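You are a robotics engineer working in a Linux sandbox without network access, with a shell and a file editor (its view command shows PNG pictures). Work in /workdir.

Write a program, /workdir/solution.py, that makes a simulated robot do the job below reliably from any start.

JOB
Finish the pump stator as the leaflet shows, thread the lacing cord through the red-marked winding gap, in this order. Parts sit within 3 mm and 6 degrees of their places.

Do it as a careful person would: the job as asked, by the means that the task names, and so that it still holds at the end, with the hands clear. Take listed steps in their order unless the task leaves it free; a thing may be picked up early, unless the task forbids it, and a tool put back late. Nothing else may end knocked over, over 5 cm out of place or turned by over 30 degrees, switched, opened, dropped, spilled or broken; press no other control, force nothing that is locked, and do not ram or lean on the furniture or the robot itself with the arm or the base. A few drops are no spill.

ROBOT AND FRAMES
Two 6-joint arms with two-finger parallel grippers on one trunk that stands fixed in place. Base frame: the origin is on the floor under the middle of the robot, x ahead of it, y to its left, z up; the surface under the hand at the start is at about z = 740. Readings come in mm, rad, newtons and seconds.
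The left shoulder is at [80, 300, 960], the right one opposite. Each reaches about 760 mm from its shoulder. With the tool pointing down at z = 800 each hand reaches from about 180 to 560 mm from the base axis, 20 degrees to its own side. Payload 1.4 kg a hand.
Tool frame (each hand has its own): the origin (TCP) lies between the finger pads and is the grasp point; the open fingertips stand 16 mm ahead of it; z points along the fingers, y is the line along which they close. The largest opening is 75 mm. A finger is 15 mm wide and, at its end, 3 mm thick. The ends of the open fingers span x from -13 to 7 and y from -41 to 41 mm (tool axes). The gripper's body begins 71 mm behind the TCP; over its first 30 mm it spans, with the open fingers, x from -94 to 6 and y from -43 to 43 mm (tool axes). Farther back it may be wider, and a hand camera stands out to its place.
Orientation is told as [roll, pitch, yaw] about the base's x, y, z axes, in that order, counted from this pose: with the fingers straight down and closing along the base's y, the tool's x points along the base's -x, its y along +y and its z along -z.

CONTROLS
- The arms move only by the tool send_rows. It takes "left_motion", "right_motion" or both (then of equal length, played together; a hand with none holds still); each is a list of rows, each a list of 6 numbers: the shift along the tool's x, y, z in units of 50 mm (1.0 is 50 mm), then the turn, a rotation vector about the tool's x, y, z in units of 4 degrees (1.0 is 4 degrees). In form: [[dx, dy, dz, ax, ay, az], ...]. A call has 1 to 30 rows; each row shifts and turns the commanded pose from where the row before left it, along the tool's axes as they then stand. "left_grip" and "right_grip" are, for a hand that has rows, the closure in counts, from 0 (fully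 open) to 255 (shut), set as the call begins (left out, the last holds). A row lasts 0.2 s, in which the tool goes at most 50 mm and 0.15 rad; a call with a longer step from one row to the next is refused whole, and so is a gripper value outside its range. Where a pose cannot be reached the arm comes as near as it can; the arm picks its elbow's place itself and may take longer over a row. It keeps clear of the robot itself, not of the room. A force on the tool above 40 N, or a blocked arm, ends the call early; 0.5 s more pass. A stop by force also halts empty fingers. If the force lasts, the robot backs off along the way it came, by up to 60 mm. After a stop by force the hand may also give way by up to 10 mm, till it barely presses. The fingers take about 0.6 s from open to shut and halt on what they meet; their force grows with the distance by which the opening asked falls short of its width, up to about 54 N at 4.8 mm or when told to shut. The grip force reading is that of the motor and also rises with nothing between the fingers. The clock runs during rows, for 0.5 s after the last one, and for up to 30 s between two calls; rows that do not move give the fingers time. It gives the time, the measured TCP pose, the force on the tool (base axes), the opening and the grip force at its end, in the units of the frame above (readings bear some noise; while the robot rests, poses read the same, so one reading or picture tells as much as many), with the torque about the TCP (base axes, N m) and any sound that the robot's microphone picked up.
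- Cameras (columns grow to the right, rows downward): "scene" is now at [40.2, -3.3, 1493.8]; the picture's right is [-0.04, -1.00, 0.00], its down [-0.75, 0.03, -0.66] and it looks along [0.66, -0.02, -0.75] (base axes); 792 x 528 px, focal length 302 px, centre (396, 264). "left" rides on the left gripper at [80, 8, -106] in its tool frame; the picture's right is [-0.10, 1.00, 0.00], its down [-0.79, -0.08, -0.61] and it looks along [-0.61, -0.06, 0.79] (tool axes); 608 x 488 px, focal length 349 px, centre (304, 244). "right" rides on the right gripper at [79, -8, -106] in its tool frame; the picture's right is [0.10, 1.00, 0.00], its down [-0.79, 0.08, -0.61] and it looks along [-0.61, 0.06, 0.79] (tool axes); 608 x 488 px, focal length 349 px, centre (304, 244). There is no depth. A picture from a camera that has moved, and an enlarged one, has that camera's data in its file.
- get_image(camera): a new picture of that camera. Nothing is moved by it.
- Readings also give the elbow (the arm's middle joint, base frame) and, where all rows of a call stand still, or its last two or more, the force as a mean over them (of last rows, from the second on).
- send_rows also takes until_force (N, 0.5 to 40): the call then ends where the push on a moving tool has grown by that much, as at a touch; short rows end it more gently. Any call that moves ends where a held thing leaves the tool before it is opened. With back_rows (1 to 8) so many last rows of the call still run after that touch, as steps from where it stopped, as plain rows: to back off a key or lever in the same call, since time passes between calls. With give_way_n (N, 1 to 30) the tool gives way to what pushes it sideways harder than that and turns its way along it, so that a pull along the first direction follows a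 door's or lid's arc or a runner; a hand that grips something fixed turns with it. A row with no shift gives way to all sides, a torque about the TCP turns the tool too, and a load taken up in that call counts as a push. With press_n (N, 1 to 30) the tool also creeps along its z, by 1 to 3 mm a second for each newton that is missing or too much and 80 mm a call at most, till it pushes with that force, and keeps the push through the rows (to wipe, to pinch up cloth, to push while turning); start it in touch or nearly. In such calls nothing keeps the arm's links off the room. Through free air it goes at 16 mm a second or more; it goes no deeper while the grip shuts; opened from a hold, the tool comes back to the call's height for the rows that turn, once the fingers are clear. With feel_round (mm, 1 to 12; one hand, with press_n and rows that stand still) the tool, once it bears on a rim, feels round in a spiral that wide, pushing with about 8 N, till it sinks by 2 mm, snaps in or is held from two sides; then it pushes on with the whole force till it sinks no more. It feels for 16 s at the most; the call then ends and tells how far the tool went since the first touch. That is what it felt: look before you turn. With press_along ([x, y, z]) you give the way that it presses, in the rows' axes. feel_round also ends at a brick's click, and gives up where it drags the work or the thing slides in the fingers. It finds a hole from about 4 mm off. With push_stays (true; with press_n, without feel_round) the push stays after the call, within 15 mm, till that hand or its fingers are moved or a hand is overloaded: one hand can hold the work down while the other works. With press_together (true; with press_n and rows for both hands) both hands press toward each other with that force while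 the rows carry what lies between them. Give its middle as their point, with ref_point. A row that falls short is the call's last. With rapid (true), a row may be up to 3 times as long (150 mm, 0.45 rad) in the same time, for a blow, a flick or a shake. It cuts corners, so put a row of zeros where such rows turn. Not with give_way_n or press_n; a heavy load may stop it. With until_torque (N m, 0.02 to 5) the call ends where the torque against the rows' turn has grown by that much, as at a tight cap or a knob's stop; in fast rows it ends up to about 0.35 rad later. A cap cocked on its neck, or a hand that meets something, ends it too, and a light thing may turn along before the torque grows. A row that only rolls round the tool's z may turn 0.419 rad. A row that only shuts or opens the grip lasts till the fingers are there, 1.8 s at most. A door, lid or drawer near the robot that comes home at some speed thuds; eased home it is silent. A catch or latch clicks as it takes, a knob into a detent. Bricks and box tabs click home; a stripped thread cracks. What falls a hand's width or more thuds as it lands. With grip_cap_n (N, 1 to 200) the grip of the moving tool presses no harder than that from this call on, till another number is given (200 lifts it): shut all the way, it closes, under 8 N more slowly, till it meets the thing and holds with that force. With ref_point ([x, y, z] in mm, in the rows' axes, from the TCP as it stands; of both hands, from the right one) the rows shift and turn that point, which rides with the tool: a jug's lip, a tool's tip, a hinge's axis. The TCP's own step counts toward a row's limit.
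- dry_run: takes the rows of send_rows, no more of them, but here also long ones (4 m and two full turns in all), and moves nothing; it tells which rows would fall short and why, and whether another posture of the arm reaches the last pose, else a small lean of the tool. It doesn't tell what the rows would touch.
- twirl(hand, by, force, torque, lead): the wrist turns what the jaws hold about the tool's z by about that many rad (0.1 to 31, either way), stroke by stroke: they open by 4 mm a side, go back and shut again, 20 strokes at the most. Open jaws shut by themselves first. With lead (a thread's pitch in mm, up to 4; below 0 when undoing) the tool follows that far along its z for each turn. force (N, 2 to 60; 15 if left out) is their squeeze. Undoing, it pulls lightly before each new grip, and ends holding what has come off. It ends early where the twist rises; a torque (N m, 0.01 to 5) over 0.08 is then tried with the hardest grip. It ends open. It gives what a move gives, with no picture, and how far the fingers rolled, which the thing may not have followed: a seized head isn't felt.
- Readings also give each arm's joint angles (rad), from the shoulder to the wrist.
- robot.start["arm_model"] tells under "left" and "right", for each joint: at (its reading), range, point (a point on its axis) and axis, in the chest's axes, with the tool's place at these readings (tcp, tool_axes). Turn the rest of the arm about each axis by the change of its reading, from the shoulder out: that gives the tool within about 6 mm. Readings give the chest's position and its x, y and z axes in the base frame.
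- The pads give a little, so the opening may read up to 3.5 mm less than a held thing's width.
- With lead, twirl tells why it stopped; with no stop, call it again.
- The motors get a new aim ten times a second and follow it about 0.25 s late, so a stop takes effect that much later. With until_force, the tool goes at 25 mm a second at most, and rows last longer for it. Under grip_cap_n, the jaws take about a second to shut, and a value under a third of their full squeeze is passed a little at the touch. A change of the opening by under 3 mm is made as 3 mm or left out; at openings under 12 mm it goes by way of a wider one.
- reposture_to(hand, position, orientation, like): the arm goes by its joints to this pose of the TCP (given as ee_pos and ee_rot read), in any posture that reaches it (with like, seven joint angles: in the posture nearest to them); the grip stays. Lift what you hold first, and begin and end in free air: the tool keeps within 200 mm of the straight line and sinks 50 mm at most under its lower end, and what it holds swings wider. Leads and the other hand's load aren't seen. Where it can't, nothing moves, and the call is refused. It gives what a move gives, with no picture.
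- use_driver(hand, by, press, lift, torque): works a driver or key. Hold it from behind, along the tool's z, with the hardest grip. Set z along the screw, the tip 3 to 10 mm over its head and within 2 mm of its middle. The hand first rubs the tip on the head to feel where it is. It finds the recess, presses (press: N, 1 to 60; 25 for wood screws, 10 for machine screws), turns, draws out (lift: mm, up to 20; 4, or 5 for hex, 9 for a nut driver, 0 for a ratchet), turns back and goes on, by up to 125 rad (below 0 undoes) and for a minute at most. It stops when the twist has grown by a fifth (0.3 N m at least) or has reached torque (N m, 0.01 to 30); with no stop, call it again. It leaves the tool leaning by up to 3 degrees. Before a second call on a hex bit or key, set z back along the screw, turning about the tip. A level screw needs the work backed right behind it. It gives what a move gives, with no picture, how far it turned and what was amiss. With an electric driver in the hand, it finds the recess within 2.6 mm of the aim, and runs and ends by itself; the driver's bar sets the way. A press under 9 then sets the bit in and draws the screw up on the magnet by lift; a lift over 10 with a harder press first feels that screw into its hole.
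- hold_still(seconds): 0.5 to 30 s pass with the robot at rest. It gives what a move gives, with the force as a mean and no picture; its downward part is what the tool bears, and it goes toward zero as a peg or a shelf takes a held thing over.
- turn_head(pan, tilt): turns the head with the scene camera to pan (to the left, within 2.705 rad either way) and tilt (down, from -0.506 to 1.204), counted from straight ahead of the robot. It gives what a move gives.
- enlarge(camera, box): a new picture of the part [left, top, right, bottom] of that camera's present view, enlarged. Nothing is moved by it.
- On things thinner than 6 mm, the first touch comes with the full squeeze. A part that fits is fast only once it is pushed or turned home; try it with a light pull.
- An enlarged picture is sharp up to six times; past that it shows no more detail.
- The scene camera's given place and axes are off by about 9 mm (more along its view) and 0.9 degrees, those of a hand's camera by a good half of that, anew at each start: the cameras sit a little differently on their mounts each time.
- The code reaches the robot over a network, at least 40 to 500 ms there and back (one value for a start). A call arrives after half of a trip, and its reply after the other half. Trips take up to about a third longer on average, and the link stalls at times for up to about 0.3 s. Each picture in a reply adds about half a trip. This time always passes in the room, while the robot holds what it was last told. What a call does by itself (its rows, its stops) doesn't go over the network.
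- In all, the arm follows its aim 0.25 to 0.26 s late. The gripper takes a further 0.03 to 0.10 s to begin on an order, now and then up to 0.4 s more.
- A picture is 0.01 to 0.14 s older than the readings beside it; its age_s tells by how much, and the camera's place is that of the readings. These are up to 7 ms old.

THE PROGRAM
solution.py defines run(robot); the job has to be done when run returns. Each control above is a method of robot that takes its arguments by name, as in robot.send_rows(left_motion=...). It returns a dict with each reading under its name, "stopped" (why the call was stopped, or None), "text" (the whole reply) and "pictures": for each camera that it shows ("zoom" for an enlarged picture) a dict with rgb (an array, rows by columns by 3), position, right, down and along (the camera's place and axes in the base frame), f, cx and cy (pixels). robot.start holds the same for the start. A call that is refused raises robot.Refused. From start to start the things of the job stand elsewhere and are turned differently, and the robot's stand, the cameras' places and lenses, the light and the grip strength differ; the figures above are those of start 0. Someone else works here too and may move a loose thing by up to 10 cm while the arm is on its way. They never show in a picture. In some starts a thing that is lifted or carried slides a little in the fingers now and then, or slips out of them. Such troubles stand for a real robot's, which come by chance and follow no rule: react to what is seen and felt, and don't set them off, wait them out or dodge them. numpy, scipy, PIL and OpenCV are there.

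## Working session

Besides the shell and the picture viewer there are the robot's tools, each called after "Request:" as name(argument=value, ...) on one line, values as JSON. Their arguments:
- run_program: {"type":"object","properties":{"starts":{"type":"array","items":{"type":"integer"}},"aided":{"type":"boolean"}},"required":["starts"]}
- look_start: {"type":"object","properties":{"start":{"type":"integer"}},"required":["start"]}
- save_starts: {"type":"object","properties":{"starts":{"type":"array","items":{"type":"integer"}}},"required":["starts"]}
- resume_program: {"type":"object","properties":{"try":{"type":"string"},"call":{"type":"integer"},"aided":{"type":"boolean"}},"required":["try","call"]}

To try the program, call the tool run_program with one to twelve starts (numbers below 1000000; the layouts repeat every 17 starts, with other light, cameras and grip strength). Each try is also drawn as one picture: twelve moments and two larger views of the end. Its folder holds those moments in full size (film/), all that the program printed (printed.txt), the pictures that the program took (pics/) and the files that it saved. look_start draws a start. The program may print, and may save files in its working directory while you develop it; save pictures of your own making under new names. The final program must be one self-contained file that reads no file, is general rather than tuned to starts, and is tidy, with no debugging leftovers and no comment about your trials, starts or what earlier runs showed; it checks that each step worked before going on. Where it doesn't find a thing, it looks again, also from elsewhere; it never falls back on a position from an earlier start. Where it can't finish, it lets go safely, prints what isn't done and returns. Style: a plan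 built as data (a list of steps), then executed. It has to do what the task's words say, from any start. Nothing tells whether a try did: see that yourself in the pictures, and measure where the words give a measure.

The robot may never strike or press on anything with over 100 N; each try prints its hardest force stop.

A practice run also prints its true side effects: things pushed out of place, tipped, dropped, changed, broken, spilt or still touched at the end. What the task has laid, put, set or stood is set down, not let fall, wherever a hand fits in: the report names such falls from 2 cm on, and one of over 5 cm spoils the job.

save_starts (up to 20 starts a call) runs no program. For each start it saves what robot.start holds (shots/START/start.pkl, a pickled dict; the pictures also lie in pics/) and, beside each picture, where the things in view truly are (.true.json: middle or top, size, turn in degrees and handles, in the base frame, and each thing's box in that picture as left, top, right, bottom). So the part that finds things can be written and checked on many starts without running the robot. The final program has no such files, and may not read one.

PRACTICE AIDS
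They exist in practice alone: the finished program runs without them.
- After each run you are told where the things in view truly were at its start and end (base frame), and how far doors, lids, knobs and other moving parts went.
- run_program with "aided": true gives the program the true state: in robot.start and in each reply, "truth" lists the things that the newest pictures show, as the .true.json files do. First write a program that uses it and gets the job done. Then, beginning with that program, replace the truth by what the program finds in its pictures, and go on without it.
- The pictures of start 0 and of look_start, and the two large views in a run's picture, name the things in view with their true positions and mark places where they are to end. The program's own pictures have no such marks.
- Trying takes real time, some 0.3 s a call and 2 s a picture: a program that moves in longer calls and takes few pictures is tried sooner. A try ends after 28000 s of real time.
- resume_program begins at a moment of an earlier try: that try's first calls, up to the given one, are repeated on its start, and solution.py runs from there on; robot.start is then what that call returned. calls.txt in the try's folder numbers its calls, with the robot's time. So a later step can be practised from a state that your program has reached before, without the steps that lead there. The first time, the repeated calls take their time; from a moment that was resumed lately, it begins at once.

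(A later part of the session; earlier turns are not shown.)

```bash
cd /workdir/dev; cat shapes.py; cat lace.py
```

```text
from vision import *

# ---------------------------------------------------------------- the stator and its parts

BENCH = -95.0


class Stator:
    """Its frame has the origin in the middle of the stack's top and x toward the open slots."""

    PITCH = 22.5
    BORE, TOOTH, OUTSIDE = 40.9, 6.23, 75.0
    RING = (50.0, 70.0, 16.0, 31.0)
    SLOT, WEDGE_TOP, WEDGE_REST = 44.4, 11.0, 9.0
    GROOVE, GROOVE_FLOOR, GROOVE_PLAY = 60.0, 18.5, 1.25
    LEAD, COLLAR_TOP, LEAD_TOP, COLLAR, WIRE = 66.0, 39.0, 93.0, 4.25, 1.4
    LEADS = {"blue": 112.5, "yellow": 90.0, "red": 67.5}
    OPEN_SLOTS = (-56.25, -33.75, -11.25, 11.25, 33.75, 56.25)
    POCKETS = (22.5, -22.5, -67.5)
    TIES = (45, 0, -45, -90, 135, 157.5, 180, -157.5)
    GAP, KNOT = -135.0, (-63.0, -33.0, 24.0)
    MARK = (4.55, 16.5, 62.0)
    POSTS = (180, 60, -60)
    TIE = (1.8, 49.0, 71.0, 32.0)

    def __init__(self):
        self.spots = np.vstack([line(station(angle, self.LEAD, 36)[:3, 3], station(angle, self.LEAD, 92)[:3, 3], 3)
                                for angle in self.LEADS.values()])
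        self.wedged = {a for a in np.arange(-168.75, 180, self.PITCH) if a not in self.OPEN_SLOTS}

    def solid(self, points):
        x, y, z = points.T
        radius, angle = np.hypot(x, y), np.degrees(np.arctan2(y, x))
        beside = np.abs(np.radians(angle % self.PITCH - self.PITCH / 2)) * radius
        inner, outer, low, high = self.RING
        stack = (z < -0.3) & (radius > self.BORE + 0.8) & (radius < self.OUTSIDE - 0.4)
        ring = ((radius - (inner + outer) / 2) / 10.8) ** 4 + ((z - (low + high) / 2) / 8.3) ** 4 < 1
        legs = (z > 0) & (z < high - 5) & (radius > 48.5) & (radius < 61) & (beside < 4.3 + np.maximum(z - 8, 0) / 2)
        wedges = (z < self.WEDGE_TOP - 0.4) & (np.abs(radius - self.SLOT) < 1.2) & (beside < 4.2)
        return stack | ring | legs | (wedges & np.isin(self.slot_of(points), list(self.wedged)))

    def distance(self, points):
        flat = np.c_[np.hypot(points[:, 0], points[:, 1]), points[:, 2]]
        found = [box_distance(flat, (58, -45), (17, 45)), box_distance(flat, (60, 23.5), (6.5, 4)) - 4.5,
                 box_distance(flat, (54, 8), (7, 8)), box_distance(flat, (47, -91), (47, 4))]
        found += [box_distance(apply(inv(station(angle)), points), (85, 0, -58), (12, 10, 35)) for angle in self.POSTS]
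        found.append(self.lead_distance(points))
        found.append(np.where(np.isin(self.slot_of(points), list(self.wedged)),
                              box_distance(flat, (self.SLOT, 0), (1.6, self.WEDGE_TOP)), np.inf))
        return np.min(found, 0)

    def lead_distance(self, points):
        feet = [station(angle, self.LEAD)[:3, 3] for angle in self.LEADS.values()]
        return np.min([rod_distance(points, foot + Z * 31, foot + Z * top, radius)
                       for foot in feet for top, radius in ((self.LEAD_TOP - 1.5, 1.5), (36, self.COLLAR))], 0)

    def slot_of(self, points):
        return (np.degrees(np.arctan2(points[:, 1], points[:, 0])) // self.PITCH + 0.5) * self.PITCH

    def features(self, eye):
        """The edges of teeth, wedges, leads, the red mark, ties and the stack that face the eye."""
        def facing(T, sign):
            return sign * apply(inv(T), eye)[0] > 0.3 * np.linalg.norm(eye[:2] - T[:2, 3])

        for angle in np.arange(0, 360, self.PITCH):
            T, w = station(angle, self.BORE), self.TOOTH
            if facing(T, -1):
                yield moved(T, edge((0, 1 - w, 0), (0, w - 1, 0), Z, DARK, 1.2))
                for side in (-1, 1):
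                    yield moved(T, edge((0, side * w, -1), (0, side * w, -25), side * Y, DIM, 2))
        for angle in self.wedged:
            T = station(angle, self.SLOT)
            yield moved(T, box_edges(apply(inv(T), eye), (1.5, 4.5), 2, self.WEDGE_TOP, RED, foot=False))
        for colour, angle in self.LEADS.items():
            centre = station(angle, self.LEAD)[:3, 3]
            cue = {"blue": BLUE, "yellow": (-1.0, 1.4, -0.3, 0), "red": (0.4, -1.4, 1.0, 0)}[colour]
            yield flanks(eye, centre, self.COLLAR, self.COLLAR_TOP - 7, self.COLLAR_TOP - 1, cue, 0.7)
            yield flanks(eye, centre, self.WIRE, self.COLLAR_TOP + 3, self.LEAD_TOP - 2, EITHER, 2)
            away = unit(np.r_[centre[:2] - eye[:2], 0]) * np.sign(eye[2] - self.LEAD_TOP)
            top, across = centre + Z * self.LEAD_TOP + away * 0.8, np.cross(Z, away) * 0.5
            yield edge(top - across, top + across, Z + away, EITHER, 0.2)
        half, drop, start = self.MARK
        for radius, sign in ((self.OUTSIDE + 0.1, 1), (self.BORE - 0.1, -1)):
            T = station(self.GAP, radius)
            if facing(T, sign):
                for side in (-1, 1):
                    yield moved(T, edge((0, side * half, -1), (0, side * half, 1 - drop), side * Y, RED, 1))
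                yield moved(T, edge((0, 1 - half, -drop), (0, half - 1, -drop), -Z, RED, 0.4))
        if eye[2] > 15:
            T = station(self.GAP)
            yield moved(T, edge((start, 1 - half, 0), (start, half - 1, 0), -X, RED, 0.6))
            for side in (-1, 1):
                yield moved(T, edge((start + 1, side * half, 0), (74, side * half, 0), side * Y, RED, 1))
            rim = arc(self.OUTSIDE, 0, (1, 0), EITHER, 3)
            yield rim[(unit(eye - rim[:, :3]) * rim[:, 6:9]).sum(1) < 0]
        for angle in self.TIES:
            T = station(angle)
            half, inner, outer, top = self.TIE
            sight = unit(apply(inv(T), eye) - (60, 0, top))
            for side in (-1, 1):
                if sight[2] > 0.3 and abs(sight[1]) < 1.2 * sight[2]:
                    yield moved(T, edge((56, side * half, top), (64, side * half, top), side * Y, WHITE, 1.2))
                for radius, sign in ((inner, -1), (outer, 1)):
                    if sign * sight[0] > 0.6:
                        yield moved(T, edge((radius, side * half, 20), (radius, side * half, 27), side * Y, WHITE, 1.2))
        if np.hypot(*eye[:2]) > self.OUTSIDE + 5:
            yield flanks(eye, np.zeros(3), self.OUTSIDE, -25, -1, EITHER, 1.5)

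    def edges(self, eye):
        rows = np.vstack(list(self.features(eye)))
        return rows[~hidden(rows[:, :3], eye, self.solid)]


def box_edges(eye, half, low, high, cue, foot=True, trim=0.8, step=1.5):
    """The contour of an upright box."""
    lows, highs = np.r_[-half[0], -half[1], low], np.r_[half[0], half[1], high]
    rows = []
    for along in range(3):
        i, j = (along + 1) % 3, (along + 2) % 3
        for si in (-1, 1):
            for sj in (-1, 1):
                corner = np.where(np.eye(3)[i] * si + np.eye(3)[j] * sj > 0, highs, lows)
                on_foot = along != 2 and corner[2] == low
                if ((eye[i] - corner[i]) * si > 0) != ((eye[j] - corner[j]) * sj > 0) and (foot or not on_foot):
                    a, b = corner.copy(), corner.copy()
                    a[along], b[along] = lows[along] + trim, highs[along] - trim
                    rows.append(edge(a, b, np.eye(3)[i] * si + np.eye(3)[j] * sj, cue, step))
    return np.vstack(rows) if rows else np.zeros((0, 13))


def level_ring(half, z):
    return np.array([(x * half[0], y * half[1], z) for x in (-1, 1) for y in (-1, 1)])


class Part:
    """A loose part. Its frame has the origin at the end that goes in first, and z along its length.

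    In its rack, which is RACK high, that end stands FOOT over the bench. SHOWN is the stretch that shows when it is in place.
    It may lie at any of the ROLLS; LOOKALIKES are the turns that can't be told from afar then. A search is SURE at that rating.
    """

    TURNS, ROLLS, LOOKALIKES, CORD, SURE = (0, 180), (0,), (HERE, turn(Z, 90)), np.inf, 0.45
    seated, lost, misses = False, False, 0

    def __init__(self, T, racked=False):
        self.T, self.home, self.racked = T, T, racked
        self.middle = Z * self.LENGTH / 2
        self.half = np.r_[self.HALF, self.LENGTH / 2]
        self.spots = np.vstack([line(corner, corner + Z * self.LENGTH, 4) for corner in level_ring(self.HALF, 0)])

    @classmethod
    def symmetries(cls):
        return [flip @ turn(Z, angle) for flip in (HERE, shift(Z * cls.LENGTH) @ turn(X, 180)) for angle in cls.TURNS]

    def twins(self):
        """The poses that this part may be taken to have; one from a rack keeps its sides as they are."""
        return [self.T] if self.racked else [self.T @ S for S in self.symmetries()]

    def edges(self, eye):
        return contour(self.CORNERS, eye, self.CUE)

    def distance(self, points):
        return box_distance(points, self.middle, self.half)

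    @classmethod
    def lying(cls, roll=0):
        """Its pose when it lies level with its middle at the origin and its leading end toward x."""
        return turn(Y, -90) @ turn(Z, roll) @ shift(-Z * cls.LENGTH / 2)

    def favour(self, view, T):
        """What else in a picture speaks for this pose."""
        return 0.0

    @property
    def centre(self):
        return apply(self.T, self.middle)

    def spine(self, low, high):
        return line(Z * low, Z * high, 3)


class Wedge(Part):
    NAME, CUE, HALF, LENGTH = "slot wedge", (1.0, -1.4, 0, 0), (1.5, 4.5), 62.0
    FOOT, RACK, SHOWN = 8.0, 28.0, (55, 62)
    CORNERS = np.vstack([level_ring((1, 3.5), 0), level_ring(HALF, 2), level_ring(HALF, 60), level_ring((1, 3.5), 62)])


class Sleeve(Part):
    HALF, LENGTH = (3.8, 3.8), 45.0
    FOOT, RACK, SHOWN, LOOKALIKES = 20.0, 20.0, (10, 45), (HERE,)
    CORNERS = np.array([station(angle, radius, z)[:3, 3] for angle in range(0, 360, 15)
                        for radius, z in ((3.4, 0), (3.82, 0.4), (3.82, 44.6), (3.4, 45))])

    def edges(self, eye):
        """Its contour, and the near half of the rim that faces the eye."""
        toward = np.degrees(np.arctan2(eye[1], eye[0]))
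        rims = [arc(3.45, z, (0, way), EITHER, 0.3, (toward - 50, toward + 50))
                for z, way in ((0.15, -1), (self.LENGTH - 0.15, 1)) if way * unit(eye - Z * z)[2] > 0.3]
        return np.vstack([contour(self.CORNERS, eye, self.CUE, (1.5, 0.3)), *rims])

    def twins(self):
        return [T @ turn(Z, angle) for T in super().twins()[::2] for angle in range(0, 360, 15)]

    def distance(self, points):
        return box_distance(np.c_[np.hypot(points[:, 0], points[:, 1]), points[:, 2]], (0, 22.5), (3.8, 22.5))


class BlueSleeve(Sleeve):
    NAME, CUE, COLOUR = "blue sleeve", BLUE, "blue"


class YellowSleeve(Sleeve):
    NAME, CUE, COLOUR, SURE = "yellow sleeve", YELLOW, "yellow", 0.36


class RedSleeve(Sleeve):
    NAME, CUE, COLOUR, SURE = "red sleeve", RED, "red", 0.55


class Separator(Part):
    """A thin sheet, bent round a centre that lies on its -x."""

    NAME, CUE, HALF, LENGTH = "phase separator", STRAW, (0.5, 17.0), 28.0
    FOOT, RACK, SHOWN = 12.0, 20.0, (20, 28)
    RADIUS, SPAN, TURNS, ROLLS, SURE = 60.0, 16.3, (0,), (0, 180), 0.38
    LOOKALIKES = [shift(Z * 14) @ turn(X, spin) @ turn(Z, roll) @ shift(-Z * 14) for spin in (0, 90) for roll in (0, 180)]
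    # Their rack goes on in a plate with the bodkin's two rests: middles, from the last separator, and half sizes.
    RACK_END = (((-1, 31, 10), (25, 7, 10)), ((-1, 82, 2), (14, 44, 2)), ((-1, 77, 7), (10, 3, 7)), ((-1, 117, 7), (10, 3, 7)))

    def __init__(self, T, racked=False):
        super().__init__(T, racked)
        self.spots = np.array([self.on_sheet(angle, z) for angle in np.linspace(-self.SPAN, self.SPAN, 9)
                               for z in np.linspace(0, self.LENGTH, 6)])
        joints = np.array([[self.on_sheet(angle, z, out) for z in (0, self.LENGTH) for out in (-self.HALF[0], self.HALF[0])]
                           for angle in np.linspace(-self.SPAN, self.SPAN, 6)])
        self.pieces = np.concatenate([joints[:-1], joints[1:]], 1)

    def on_sheet(self, angle, z, out=0.0):
        return station(angle, self.RADIUS + out, z)[:3, 3] - X * self.RADIUS

    def spine(self, low, high):
        return self.spots[(self.spots[:, 2] >= low) & (self.spots[:, 2] <= high)]

    def edges(self, eye):
        return outline(self.pieces, eye, self.CUE)

    def distance(self, points):
        x, y, z = (points + X * self.RADIUS).T
        return box_distance(np.c_[np.hypot(x, y) - self.RADIUS, np.arctan2(y, x) * self.RADIUS, z], self.middle, self.half)


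class Bodkin(Part):
    """Its point leads; the cord leaves its other end and reaches CORD mm from the knot on the stator."""

    NAME, CUE, HALF, LENGTH, CORD = "lacing bodkin", YELLOW, (1.5, 2.5), 58.0, 270.0
    SHOWN, ROLLS, EYE = (0, 15), (0, 90), 54.0
    LOOKALIKES = [flip @ turn(Z, roll) for flip in (HERE, shift(Z * LENGTH) @ turn(X, 180)) for roll in range(0, 360, 90)]
    CORNERS = np.vstack([level_ring((1.35, 0.15), 0.4), level_ring((1.35, 2.3), 8), level_ring((1.35, 2.3), 57.9)])

    @classmethod
    def symmetries(cls):
        return [turn(Z, angle) for angle in cls.TURNS]

    def twins(self):
        return [self.T]

    @property
    def tail(self):
        return apply(self.T, Z * self.LENGTH)

    def edges(self, eye):
        rows = [contour(self.CORNERS, eye, self.CUE, (1.5, 0.6)), flanks(eye, np.zeros(3), 0.95, 60, 63, WHITE, 0.5)]
        sight = unit(eye - self.middle)
        if (np.abs(sight[:2]) * self.HALF[::-1] > 0.55).all():
            crease = np.r_[np.sign(sight[:2]) * (1.35, 2.3), 0]
            rows.append(edge(crease + Z * 9, crease + Z * 56, crease, EITHER))
        if unit(eye - Z * self.EYE)[0] > 0.3:
            rows.append(moved(shift(self.HALF[0], 0, self.EYE) @ turn(Y, 90), arc(1.1, 0, (1, 0), (-0.8, -0.2, 0.6, 0), 0.35)))
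        return np.vstack(rows)

    def favour(self, view, T):
        """The white cord tells its tail from its point."""
        fan = np.array([[(x * k, y * k, 32 + k) for k in range(6)] for x in (-0.5, 0, 0.5) for y in (-0.5, 0, 0.5)])
        tail, point = (sample(view.shades, view.project(apply(T, self.middle + fan * way))[0])[..., 2].mean(1).max() for way in (1, -1))
        return 0.3 * np.tanh(2 * (tail - point))

    def cord(self, view, T):
        """Frames on the bench, 2 mm apart with x along the cord, that follow it from the tail in a picture from above."""
        tail = view.at_height(view.project(apply(T, Z * self.LENGTH))[0], BENCH + 1.5)
        traces = [(0, [shift(tail) @ headed(unit(T[:3, 2] * (1, 1, 0))) @ shift(Y * aside)]) for aside in range(-3, 4)]
        probes = [[(x, y, 0) for x in (0.5, 1.5, 2.5)] for y in (-2.5, -0.5, 0.5, 2.5)]
        for _ in range(33):
            bends = [(score - angle ** 2 / 1000, frames, frames[-1] @ turn(Z, angle))
                     for score, frames in traces for angle in range(-24, 25, 6)]
            blue = sample(view.shades, view.project([apply(bend, probes) for _, _, bend in bends])[0])[..., 2].mean(2)
            traces = [(score + across @ (-1, 1, 1, -1), frames + [bend @ shift(X * 2)])
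                      for (score, frames, bend), across in zip(bends, blue)]
            traces = heapq.nlargest(30, traces, key=lambda trace: trace[0])
        return traces[0][1]


class Rests:
    """The bodkin's two rests and their plate, given as boxes."""

    def __init__(self, boxes):
        self.boxes = boxes

    def edges(self, eye):
        rows = []
        for (middle, half), (along, i, j) in itertools.product(self.boxes, ((X, Y, Z), (Y, X, Z), (Z, X, Y))):
            for one, other in itertools.product((i, -i), (j, -j) if along is Z else (j,)):
                corner, way = middle + (half - 0.2) * (one + other), along * (half - 1)
                if max((eye - corner) @ one, (eye - corner) @ other) > 0:
                    rows.append(edge(corner - way, corner + way, one + other, EITHER, 1 + half[1] / 40))
        return np.vstack(rows)
from work import *

# ---------------------------------------------------------------- threading the cord


def bodkin_pose(tail, yaw, pitch):
    """The bodkin with its tail here, turned from the gap's line by yaw and its point raised by pitch."""
    return shift(tail) @ turn(Z, Stator.GAP + yaw) @ turn(Y, 90 + pitch) @ shift(-Z * Bodkin.LENGTH)


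class Lacer(Fitter):
    PULL = 22.0
    PUSHER = shift(Gripper.BACK[1][-1], 0, Gripper.TIP) @ inv(tool_axes(0, 54))
    WIDE, NARROW = 18.0, 8.0

    def push_on(self, seat):
        """Close the fingers loosely round the cord, and push the bodkin in by its tail as far as the stack's rim lets them."""
        arm, part = seat.arm, seat.part
        # The push begins low, with the fingers' upright edge, as their sloping end would lever the tail down over the rim.
        goal = station(Stator.GAP, Stator.OUTSIDE - 3.5, 3) @ turn(Z, 180)
        behind = (part.tail + 3 * seat.out - goal[:3, 3]) * (1, 1, 0)
        start = shift(behind - Z * (behind @ seat.out) / 3) @ goal @ inv(self.PUSHER)
        if apart(arm.tool, start)[0] > 25:
            self.travel(arm, arm.joints_for(shift(Z * 20 + seat.out * 12) @ start), 16)
            self.sight_stator(self.photo(arm, part.tail, 150), 12)
        self.settle(arm, seat.over(start, 11), 2)
        self.lead(arm, HERE, start, -seat.out, 3, seat.FORCE)
        log("pinch", view=self.photo(arm.partner, part.tail, 120))
        arm.rest(4, opening=2.6)
        log("cord", arm.opening)
        self.lead(arm, self.PUSHER, goal, unit(Z / 3 - seat.out), 4, seat.FORCE, 0.4)
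        log("pushed", view=self.photo(arm.partner, part.centre, 120))
        arm.rest(4, opening=12)
        arm.glide(seat.over(arm.aim, 8), 5, 0)
        arm.glide(shift(Z * 35 + seat.out * 12) @ arm.aim, 8, 0)

    def bore_poses(self, seat):
        """The tool's poses in the bore, as near the gap as its fingers get when they are wide and when they are narrow."""
        arm = seat.arm
        for tilt in range(22, 48, 2):
            tools = [station(Stator.GAP, radius, -3) @ tool_axes(180, tilt) @ shift(-Gripper.FRONT, 0, -Gripper.TIP)
                     for radius in range(29, 8, -1)]
            poses = [next((tool for tool in tools if self.room_at(arm, tool, opening, seat.part) > gap), None)
                     for opening, gap in ((self.WIDE, 1.2), (self.NARROW, -1.0))]
            if poses[0] is not None and arm.spare(poses[0]) > 8:
                log("bore", tilt, [apply(T, (7, 0, 16)) @ seat.out for T in poses], arm.spare(poses[0]))
                return poses
        raise Trouble("the bodkin's point can't be reached")

    def look_over(self, seat, tool):
        """From over the ring, find how far the bodkin still stands out of the gap; a point that is off its line is pushed back."""
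        arm = seat.arm
        for _ in range(5):
            self.travel(arm, arm.joints_for(shift(Z * 55 + seat.out * 40) @ tool), self.WIDE)
            self.sight_stator(self.photo(arm, Z * 15 + seat.out * 25, 170), 12)
            self.examine(seat, [arm.partner] * 3)
            push = seat.remedy(seat.part)
            if not push:
                return seat.offset(seat.part.T)[0]
            self.nudge(seat, *push)
        raise Trouble("the bodkin's point stays off the gap's line")

    def take_point(self, seat, wide, narrow):
        """Grip the bodkin behind its taper, where it stands out into the bore."""
        arm, part = seat.arm, seat.part
        arm.glide(shift(Z * 52 + seat.out * 22) @ wide, pause=0)
        self.settle(arm, shift(Z * 3) @ wide @ shift(-Z * 18), 2.5)
        self.sight_stator(self.photo(arm, Z * 15 + seat.out * 25, 150), 4)
        self.lead(arm, HERE, wide, wide[:3, 2], 4, seat.FORCE)
        arm.rest(3, opening=self.NARROW)
        arm.glide(narrow @ inv(arm.tool) @ arm.aim, 2)
        log("astride", twist_to(narrow, arm.tool), arm.force, view=self.photo(arm, part.centre, 100))
        arm.rest(4, opening=0)
        log("closed", arm.opening, twist_to(narrow, arm.tool), arm.force, view=self.photo(arm, part.centre, 100))
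        if arm.opening < 1.2:
            arm.rest(3, opening=self.NARROW)
            arm.glide(shift(Z * 52 + seat.out * 22) @ wide, 8)
            return False
        part.T = shift(-Z * 5) @ seat.over(seat.T, seat.offset(part.T)[0])
        arm.keep(part, Hold(inv(part.T) @ arm.tool, arm.opening + 1.5))
        return True

    def change_ends(self, seat):
        """Bring the bodkin, let go in the gap, into the fingers by its point."""
        wide, narrow = self.bore_poses(seat)
        edge = apply(narrow, (Gripper.FRONT, 0, Gripper.TIP - 5)) @ seat.out
        tools = [seat.arm.tool, wide, shift(Z * 55 + seat.out * 40) @ wide]
        self.post(seat.arm, tools, apply(seat.T, seat.part.spine(*seat.part.SHOWN)), seat.part)
        for attempt in range(6):
            self.push_on(seat)
            bite = edge - (Stator.OUTSIDE - Bodkin.LENGTH + self.look_over(seat, wide))
            log("bite", bite)
            checkpoint(self, "pushed")
            if bite > 11 - 2 * attempt:
                if self.take_point(seat, wide, narrow):
                    return
                self.look_over(seat, wide)
        raise Trouble("the fingers keep missing the bodkin's point")

    def pull(self, arm, goal):
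        """Take the held bodkin to this pose, making up for what the arm trails by."""
        if not arm.held:
            raise Trouble("the bodkin has slipped from the fingers")
        if not arm.glide(shift(np.clip(arm.lag, -6, 6)) @ goal @ inv(arm.in_hand), 4.5, until_force=self.PULL):
            raise Trouble(f"the cord would not run: {arm.stopped}")
        arm.held.T = arm.tool @ arm.in_hand
        log("pulled", arm.held.tail, arm.force, arm.opening, view=self.photo(None, (arm.held.tail + (-50, -50, 0)) / 2, 260))
        log_truth("bodkin")

    def resting_way(self, arm):
        """The held bodkin's way down to a free spot, on the side away from the separators and past the gap if it can be."""
        out, options = station(Stator.GAP)[:3, 0], []
        for angle, radius, yaw in itertools.product(range(150, 240, 10), range(110, 170, 10), range(-45, 76, 15)):
            tail = station(angle, radius, BENCH + 2)[:3, 3]
            way = np.array([bodkin_pose(tail + Z * height, yaw, pitch) for height, pitch in ((215, 20), (120, 14), (60, 8), (18, 4))])
            if arm.spare(way @ inv(arm.in_hand)).min() > 15:
                options.append((max(tail @ out, 45) + radius + abs(yaw) / 5, len(options), way))
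        for _, _, way in sorted(options):
            if all(self.clearance(arm, joints) > 12 for joints in arm.joints_for(way @ inv(arm.in_hand))):
                return way
        raise Trouble("there is no place to lay the bodkin")

    def draw_out(self, seat):
        """Take the bodkin by its point and draw it into the bore, raising the point as the tail comes clear of the ring."""
        if not seat.part.seated:
            self.fit(seat)
        if not seat.arm.held:
            self.change_ends(seat)
        self.park(seat.arm.partner)
        for radius, height, pitch in ((58, 6, 5), (44, 8, 14), (26, 9, 24)):
            if seat.part.tail @ seat.out > radius:
                self.pull(seat.arm, bodkin_pose(seat.out * radius + Z * height, 0, pitch))
        if seat.part.tail @ seat.out > Stator.BORE - 5:
            raise Trouble("the bodkin sticks in the gap")
        seat.part.seated = False

    def draw_through(self, seat):
        """Lift the bodkin out of the bore, and on till the cord's slack has come through the gap."""
        arm = seat.arm
        tops = [bodkin_pose(seat.out * radius + Z * 200, 0, pitch) for radius in (70, 35) for pitch in (30, 20, 40)]
        if seat.part.tail[2] < 40:
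            self.pull(arm, bodkin_pose(seat.out * 26 + Z * 50, 0, 26))
        self.pull(arm, max(tops, key=lambda top: min(arm.spare(top @ inv(arm.in_hand)), 30)))
        checkpoint(self, "drawn")

    def lay_down(self, seat):
        arm = seat.arm
        if arm.held:
            for goal in self.resting_way(arm):
                self.pull(arm, goal)
            self.lead(arm, arm.in_hand, shift(-Z * 26) @ goal, -Z, 3)
            seat.part.T = shift(-Z * 18) @ goal
            self.back_off(arm, 20)
```

```bash
cd /workdir/dev; mkdir -p bak/c17; cp geom.py vision.py shapes.py body.py arm.py bench.py eyes.py grips.py hands.py work.py lace.py job.py bak/c17/; cat arm.py; cat job.py; cat drive.py
```

```text
from body import *

# ---------------------------------------------------------------- moving an arm


class Trouble(Exception):
    """A step did not work out."""


class Unreachable(Trouble):
    """An arm can't get to where it is wanted; nothing has moved."""


class Lost(Trouble):
    """A part is not where it should be."""

    def __init__(self, part):
        super().__init__(f"the {part.NAME} is not where it should be")
        self.part = part


class Arm:
    """An arm's readings, the joint angles it was last told, and what is known of its errors."""

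    WIDEST = 75.0
    PLAY = np.radians([0.1, 0.06, 0.06, 0.12, 0.18, 0.2])

    def __init__(self, robot, name):
        self.robot, self.name = robot, name
        first, shoulder = np.add(robot.start["arm_model"][name]["point"][:2], robot.start["chest position"])
        self.on_base = Linkage(shift(first[0], first[1], shoulder[2]))
        self.linkage = Linkage(self.on_base.root)
        self.gripper = Gripper(np.sign(first[1]))
        self.offsets, self.untrimmed = np.zeros(6), None
        self.note(robot.start)
        self.told = self.read.copy()
        picture = robot.start["pictures"][name]
        self.mount = inv(self.tool) @ View(picture).told
        self.lens = picture["f"], np.array(picture["rgb"].shape[1::-1])
        self.held = self.hold = self.in_hand = self.expected = self.partner = self.stopped = None

    def note(self, reply):
        R = Rotation.from_euler("xyz", reply[self.name + "_ee_rot"]).as_matrix() @ POINTING_DOWN
        self.read = self.on_base.solve(pose(R, reply[self.name + "_ee_pos"]))[0]
        self.opening = reply[self.name + "_opening"]
        self.force = np.array(reply.get(self.name + "_mean force", reply[self.name + "_wrist_force"]))

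    @property
    def joints(self):
        return self.read + self.offsets

    @property
    def tool(self):
        return self.linkage.tool(self.joints)

    @property
    def aim(self):
        """Where the tool would be if the joints did just as they were told."""
        return self.linkage.tool(self.told + self.offsets)

    @property
    def lag(self):
        return twist_to(self.tool, self.aim)[:3]

    @property
    def camera(self):
        return self.tool @ self.mount

    def joints_for(self, T):
        return self.linkage.solve(T)[0]

    def spare(self, T):
        return self.linkage.spare(T, self.offsets)

    def limbs(self, joints):
        frames = self.linkage.frames(joints)
        elbow, wrist, hand = (frames[k][:3, 3] for k in (2, 3, 4))
        return frames[-1], [(elbow, wrist, 38), (wrist, hand, 52)]

    def balls(self, joints, opening, carrying=True):
        """The tool's pose, and rows of centre and radius that cover forearm, hand and load."""
        T, limbs = self.limbs(joints)
        hand = self.gripper.balls(opening)
        rows = [np.c_[apply(T, hand[:, :3]), hand[:, 3]]]
        rows += [np.insert(line(a, b, 25), 3, radius, 1) for a, b, radius in limbs]
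        if self.held and carrying:
            rows.append(np.insert(apply(T @ self.in_hand, self.held.spots), 3, 0, 1))
        return T, np.vstack(rows)

    def distance(self, points, joints, opening):
        T, limbs = self.limbs(joints)
        found = np.min([rod_distance(points, *limb) for limb in limbs], 0)
        local = apply(inv(T), points)
        rough = np.linalg.norm(local - (0, 0, -70), axis=1) - 140
        near = rough < 30
        rough[near] = self.gripper.distance(local[near], opening)
        return np.minimum(found, rough)

    def follow(self, path, opening=None, **options):
        """Run through these true joint angles, one row each; False if something stopped the arm."""
        if opening is not None:
            options[self.name + "_grip"] = int(np.clip(round(255 * (1 - opening / self.WIDEST)), 0, 255))
        for first in range(0, len(path), 30):
            chunk = np.array(path[first:first + 30]) - self.offsets
            poses = [self.linkage.tool(joints) for joints in [self.told, *chunk]]
            steps = [inv(a) @ b for a, b in zip(poses, poses[1:])]
            rows = [[*(step[:3, 3] / 50), *(np.degrees(rotvec(step[:3, :3])) / 4)] for step in steps]
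            reply = self.robot.send_rows(**{self.name + "_motion": rows}, **options)
            trailing = self.told - self.read
            for arm in (self, self.partner):
                arm.note(reply)
            self.stopped = reply["stopped"] or ("out of reach" if "out of reach" in reply["text"] else None)
            self.told = self.read + trailing * (not reply["stopped"]) if self.stopped else chunk[-1]
            for arm in (self, self.partner):
                slipped = f"({arm.name} hand): the held thing left" in (self.stopped or "")
                if arm.held and (slipped or arm.opening < arm.hold.width / 3 - 0.4):
                    arm.held.T = arm.tool @ arm.in_hand
                    raise Lost(arm.held)
            if self.stopped:
                return False
        return True

    def swing(self, start, goal, step=36.0):
        """Joint angles on the straight way between two postures, a row apart."""
        samples = [self.linkage.tool(joints) for joints in np.linspace(start, goal, 6)]
        gaps = np.array([apart(a, b) for a, b in zip(samples, samples[1:])])
        rows = 5 * max((gaps / (step, min(step / 5, 7.5))).max(), np.abs(goal - start).max() / 5 / 0.14)
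        return list(np.linspace(start, goal, int(rows) + 2)[1:])

    def straight(self, start, goal, step=12.0):
        """Joint angles on the straight way between two tool poses."""
        distance, angle = apart(start, goal)
        rows = int(max(distance / step, angle / min(step / 2, 7))) + 1
        twist = twist_to(start, goal)
        return [self.joints_for(nudged(start, twist * (k + 1) / rows)) for k in range(rows)]

    def glide(self, goal, step=12.0, pause=3, **options):
        path = self.straight(self.aim, goal, step)
        return self.follow(path + path[-1:] * pause, **options)

    def rest(self, rows=1, **options):
        return self.follow([self.told + self.offsets] * rows, **options)

    @property
    def trimmed(self):
        return self.untrimmed is not None

    def trim(self, T):
        """Correct the arm's place by T, for the neighbourhood of this posture."""
        if not self.trimmed:
            self.untrimmed = self.linkage.root
        self.linkage.root = squared(T @ self.linkage.root)

    def untrim(self):
        if self.trimmed:
            self.linkage.root, self.untrimmed = self.untrimmed, None

    def keep(self, part, hold):
        self.held, self.hold = part, hold
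        self.in_hand = self.expected = inv(hold.T)

    def let_go(self, gape):
        self.held = None
        self.rest(4, opening=self.hold.width + gape)

    def sensitivity(self, point):
        """How a pose seen at this point shifts with each joint's offset and with the camera's mount."""
        frames = self.linkage.frames(self.joints)
        columns = []
        for T, axis in zip(frames, self.linkage.AXES):
            axis = T[:3, :3] @ axis
            columns.append(np.r_[np.cross(axis, point - T[:3, 3]), axis])
        return np.hstack([np.array(columns).T, leverage(frames[-1], point)])


class Calibration:
    """A Kalman filter over the robot's place at the stator, its joint offsets and its camera mounts."""

    def __init__(self, arms):
        self.slices = {arm: slice(6 + 12 * k, 18 + 12 * k) for k, arm in enumerate(arms)}
        each = np.r_[np.radians([1.0, 1.0, 1.0, 2.5, 2.5, 2.5]), spread(6, 0.5)]
        self.P = np.diag(np.r_[12, 12, 3, np.radians([0.01, 0.01, 1.0]), each, each] ** 2)

    def move_base(self, T):
        for arm in self.slices:
            arm.linkage.root = T @ arm.linkage.root
            if arm.trimmed:
                arm.untrimmed = T @ arm.untrimmed

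    def set_mount(self, arm, mount, covariance):
        arm.mount = mount
        block = slice(self.slices[arm].start + 6, self.slices[arm].stop)
        self.P[block, block] = covariance + np.diag(spread(0.3, 0.05) ** 2)

    def model(self, arm, point):
        H = np.zeros((6, len(self.P)))
        H[:, self.slices[arm]] = arm.sensitivity(point)
        H[:, :6] = np.eye(6)
        H[:3, 3:6] = -cross_matrix(point)
        play = H[:, self.slices[arm]][:, :6] * arm.PLAY
        return H, play @ play.T + np.diag(spread(0.5, 0.1) ** 2)

    def doubt(self, arm, point):
        """The covariance of where this arm's camera would see a pose that is fixed to the bench."""
        H, noise = self.model(arm, point)
        return H @ self.P @ H.T + noise

    def learn(self, arm, seen, covariance):
        """Take in a sighting of the stator, given in the camera's frame."""
        total = np.zeros(len(self.P))
        for _ in range(3):
            found = arm.camera @ seen
            H, noise = self.model(arm, found[:3, 3])
            gain = self.P @ H.T @ np.linalg.inv(H @ self.P @ H.T + noise + 4 * covariance)
            change = gain @ (twist_to(found, HERE) + H @ total) - total
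            total += change
            self.move_base(nudged(HERE, change[:6]))
            for each, block in self.slices.items():
                each.offsets = each.offsets + change[block][:6]
                each.mount = nudged(HERE, change[block][6:]) @ each.mount
        self.P = (np.eye(len(self.P)) - gain @ H) @ self.P
        joints = np.arange(6) + self.slices[arm].start
        self.P[joints, joints] += (0.3 * arm.PLAY) ** 2
from lace import *

# ---------------------------------------------------------------- the job


class Job(Lacer):
    KIT = {BlueSleeve: 1, YellowSleeve: 1, RedSleeve: 1, Separator: 3, Wedge: 6}
    TRIES = 6

    def find_cameras(self):
        """Raise the arms out of the head's view, and find each hand's camera on its mount."""
        for arm in self.arms:
            found = self.find_mount(arm)
            arm.follow(arm.swing(arm.told, self.parked(arm)))
            for roll in (0, 0.5, -0.5, 1, -1):
                if not found:
                    rolled = self.parked(arm) + (0, 0, 0, 0, 0, roll)
                    arm.follow(arm.swing(arm.told, rolled) + [rolled] * 2)
                    found = self.find_mount(arm)
            if not found:
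                raise Trouble(f"the {arm.name} camera can't make out its fingers")

    def face_stator(self):
        if not self.find_stator():
            for pan, tilt in itertools.product((0, 0.35, -0.35), (0.85, 0.65)):
                self.robot.turn_head(pan=pan, tilt=tilt)
                if self.find_stator():
                    return
            raise Trouble("the stator is not to be seen")

    def find_parts(self):
        self.survey(self.KIT)
        self.parts.append(Bodkin(shift(self.racks[Separator][-3][0] + Z * 14) @ turn(Z, 90) @ Bodkin.lying()))

    def find_bodkin(self):
        self.find(next(part for part in self.parts if isinstance(part, Bodkin)))

    def clear_hands(self):
        for arm in self.arms:
            self.park(arm)

    def recover(self, trouble):
        """Get the hands free after a step has gone wrong; a part that slipped out at its seat may have gone in."""
        if isinstance(trouble, Lost):
            trouble.part.lost = not trouble.part.seated
            for arm in self.arms:
                if arm.held is trouble.part:
                    arm.held = None
        for arm in self.arms:
            if not (arm.held and isinstance(arm.held, Bodkin) and arm.held.seated):
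                self.withdraw(arm)

    def give_up(self, trouble):
        for action in (functools.partial(self.recover, trouble), lambda: self.holder and self.put_away(self.holder), self.clear_hands):
            with contextlib.suppress(Trouble, self.robot.Refused):
                action()

    def attempt(self, step):
        """Carry out a step, anew after each trouble; gives the last trouble if it could not be done."""
        trouble = None
        for _ in range(self.TRIES):
            try:
                if trouble:
                    self.recover(trouble)
                return step.action(self, *step.arguments)
            except (Trouble, ArithmeticError, LookupError, ValueError, self.robot.Refused) as error:
                trouble = error
                log("TROUBLE", trouble, traceback.format_exc(), view=self.photo(None, np.array([-60, -60, -50.0]), 450) if hasattr(self, "head") else None)
                checkpoint(self, "trouble")
        return trouble


Step = collections.namedtuple("Step", "name action arguments", defaults=((),))


def plan(job):
    gap = Gap()
    seats = [*map(Slot, Stator.OPEN_SLOTS[::-1]), *map(Pocket, Stator.POCKETS), *map(Lead, (RedSleeve, YellowSleeve, BlueSleeve))]
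    return [Step("finding the hands' cameras", Job.find_cameras),
            Step("finding the stator", Job.face_stator),
            *(Step(f"measuring the {arm.name} arm", Job.calibrate, (arm,)) for arm in job.arms),
            Step("finding the parts", Job.find_parts),
            *(Step(seat.name, Job.fit, (seat,)) for seat in seats),
            Step("finding the bodkin", Job.find_bodkin),
            Step(gap.name, Job.fit, (gap,)),
            Step("drawing the bodkin out of the gap", Job.draw_out, (gap,)),
            Step("drawing the cord through", Job.draw_through, (gap,)),
            Step("laying the bodkin down", Job.lay_down, (gap,)),
            Step("clearing the hands", Job.clear_hands)]


def run(robot):
    job = Job(robot)
    steps = plan(job)
    for index, step in enumerate(steps):
        trouble = job.attempt(step)
        if trouble:
            job.give_up(trouble)
            print(f"Stopped because {trouble}. Not done: {'; '.join(step.name for step in steps[index:])}.")
            return
    print("The stator is finished and the cord is threaded.")
"""development driver: runs job.plan with logging, checkpoints, step choice and resuming (see drive.json)"""
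import devlog,traceback,os,json,builtins,resource
builtins.traceback=traceback
from job import *
def run(robot):
    start=os.getcwd().split('start')[-1].split('_')[0]
    conf=json.load(open('/workdir/dev/drive.json')); conf={**conf.get('all',{}),**conf.get(start,{})}
    robot=devlog.Spy(robot); devlog.STATE['limit']=conf.get('limit',7000); devlog.STATE['held']=conf.get('held'); devlog.STATE['light']=conf.get('light')
    try:
        if 'resume' in conf:
            job=devlog.restore(robot,*conf['resume'],Job)
        else:
            job=Job(robot); job.steps=plan(job); job.index=0
        if 'before' in conf: exec(conf['before'])
        while job.index<len(job.steps):
            step=job.steps[job.index]
            if job.index not in conf.get('skip',[]) and job.index<conf.get('stop',99):
                log('=====',job.index,step.name,'cpu',round(__import__('time').process_time()),'MB',resource.getrusage(resource.RUSAGE_SELF).ru_maxrss//1024)
                checkpoint(job,f'step {job.index}')
                if str(job.index) in conf.get('at',{}): exec(conf['at'][str(job.index)],{**globals(),'job':job,'step':step})
                trouble=job.attempt(step)
                if trouble:
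                    log('GAVE UP',step.name,trouble); print('gave up',step.name,trouble)
                    job.give_up(trouble)
                    if job.index<5 or job.index>16 or conf.get('halt'): break
            job.index+=1
        if 'after' in conf: exec(conf['after'])
        log('end',view=job.photo(None,np.array([-40,0,-20.]),260)); log_truth('ALL')
    except Exception:
        log(traceback.format_exc()); print('exception')
```

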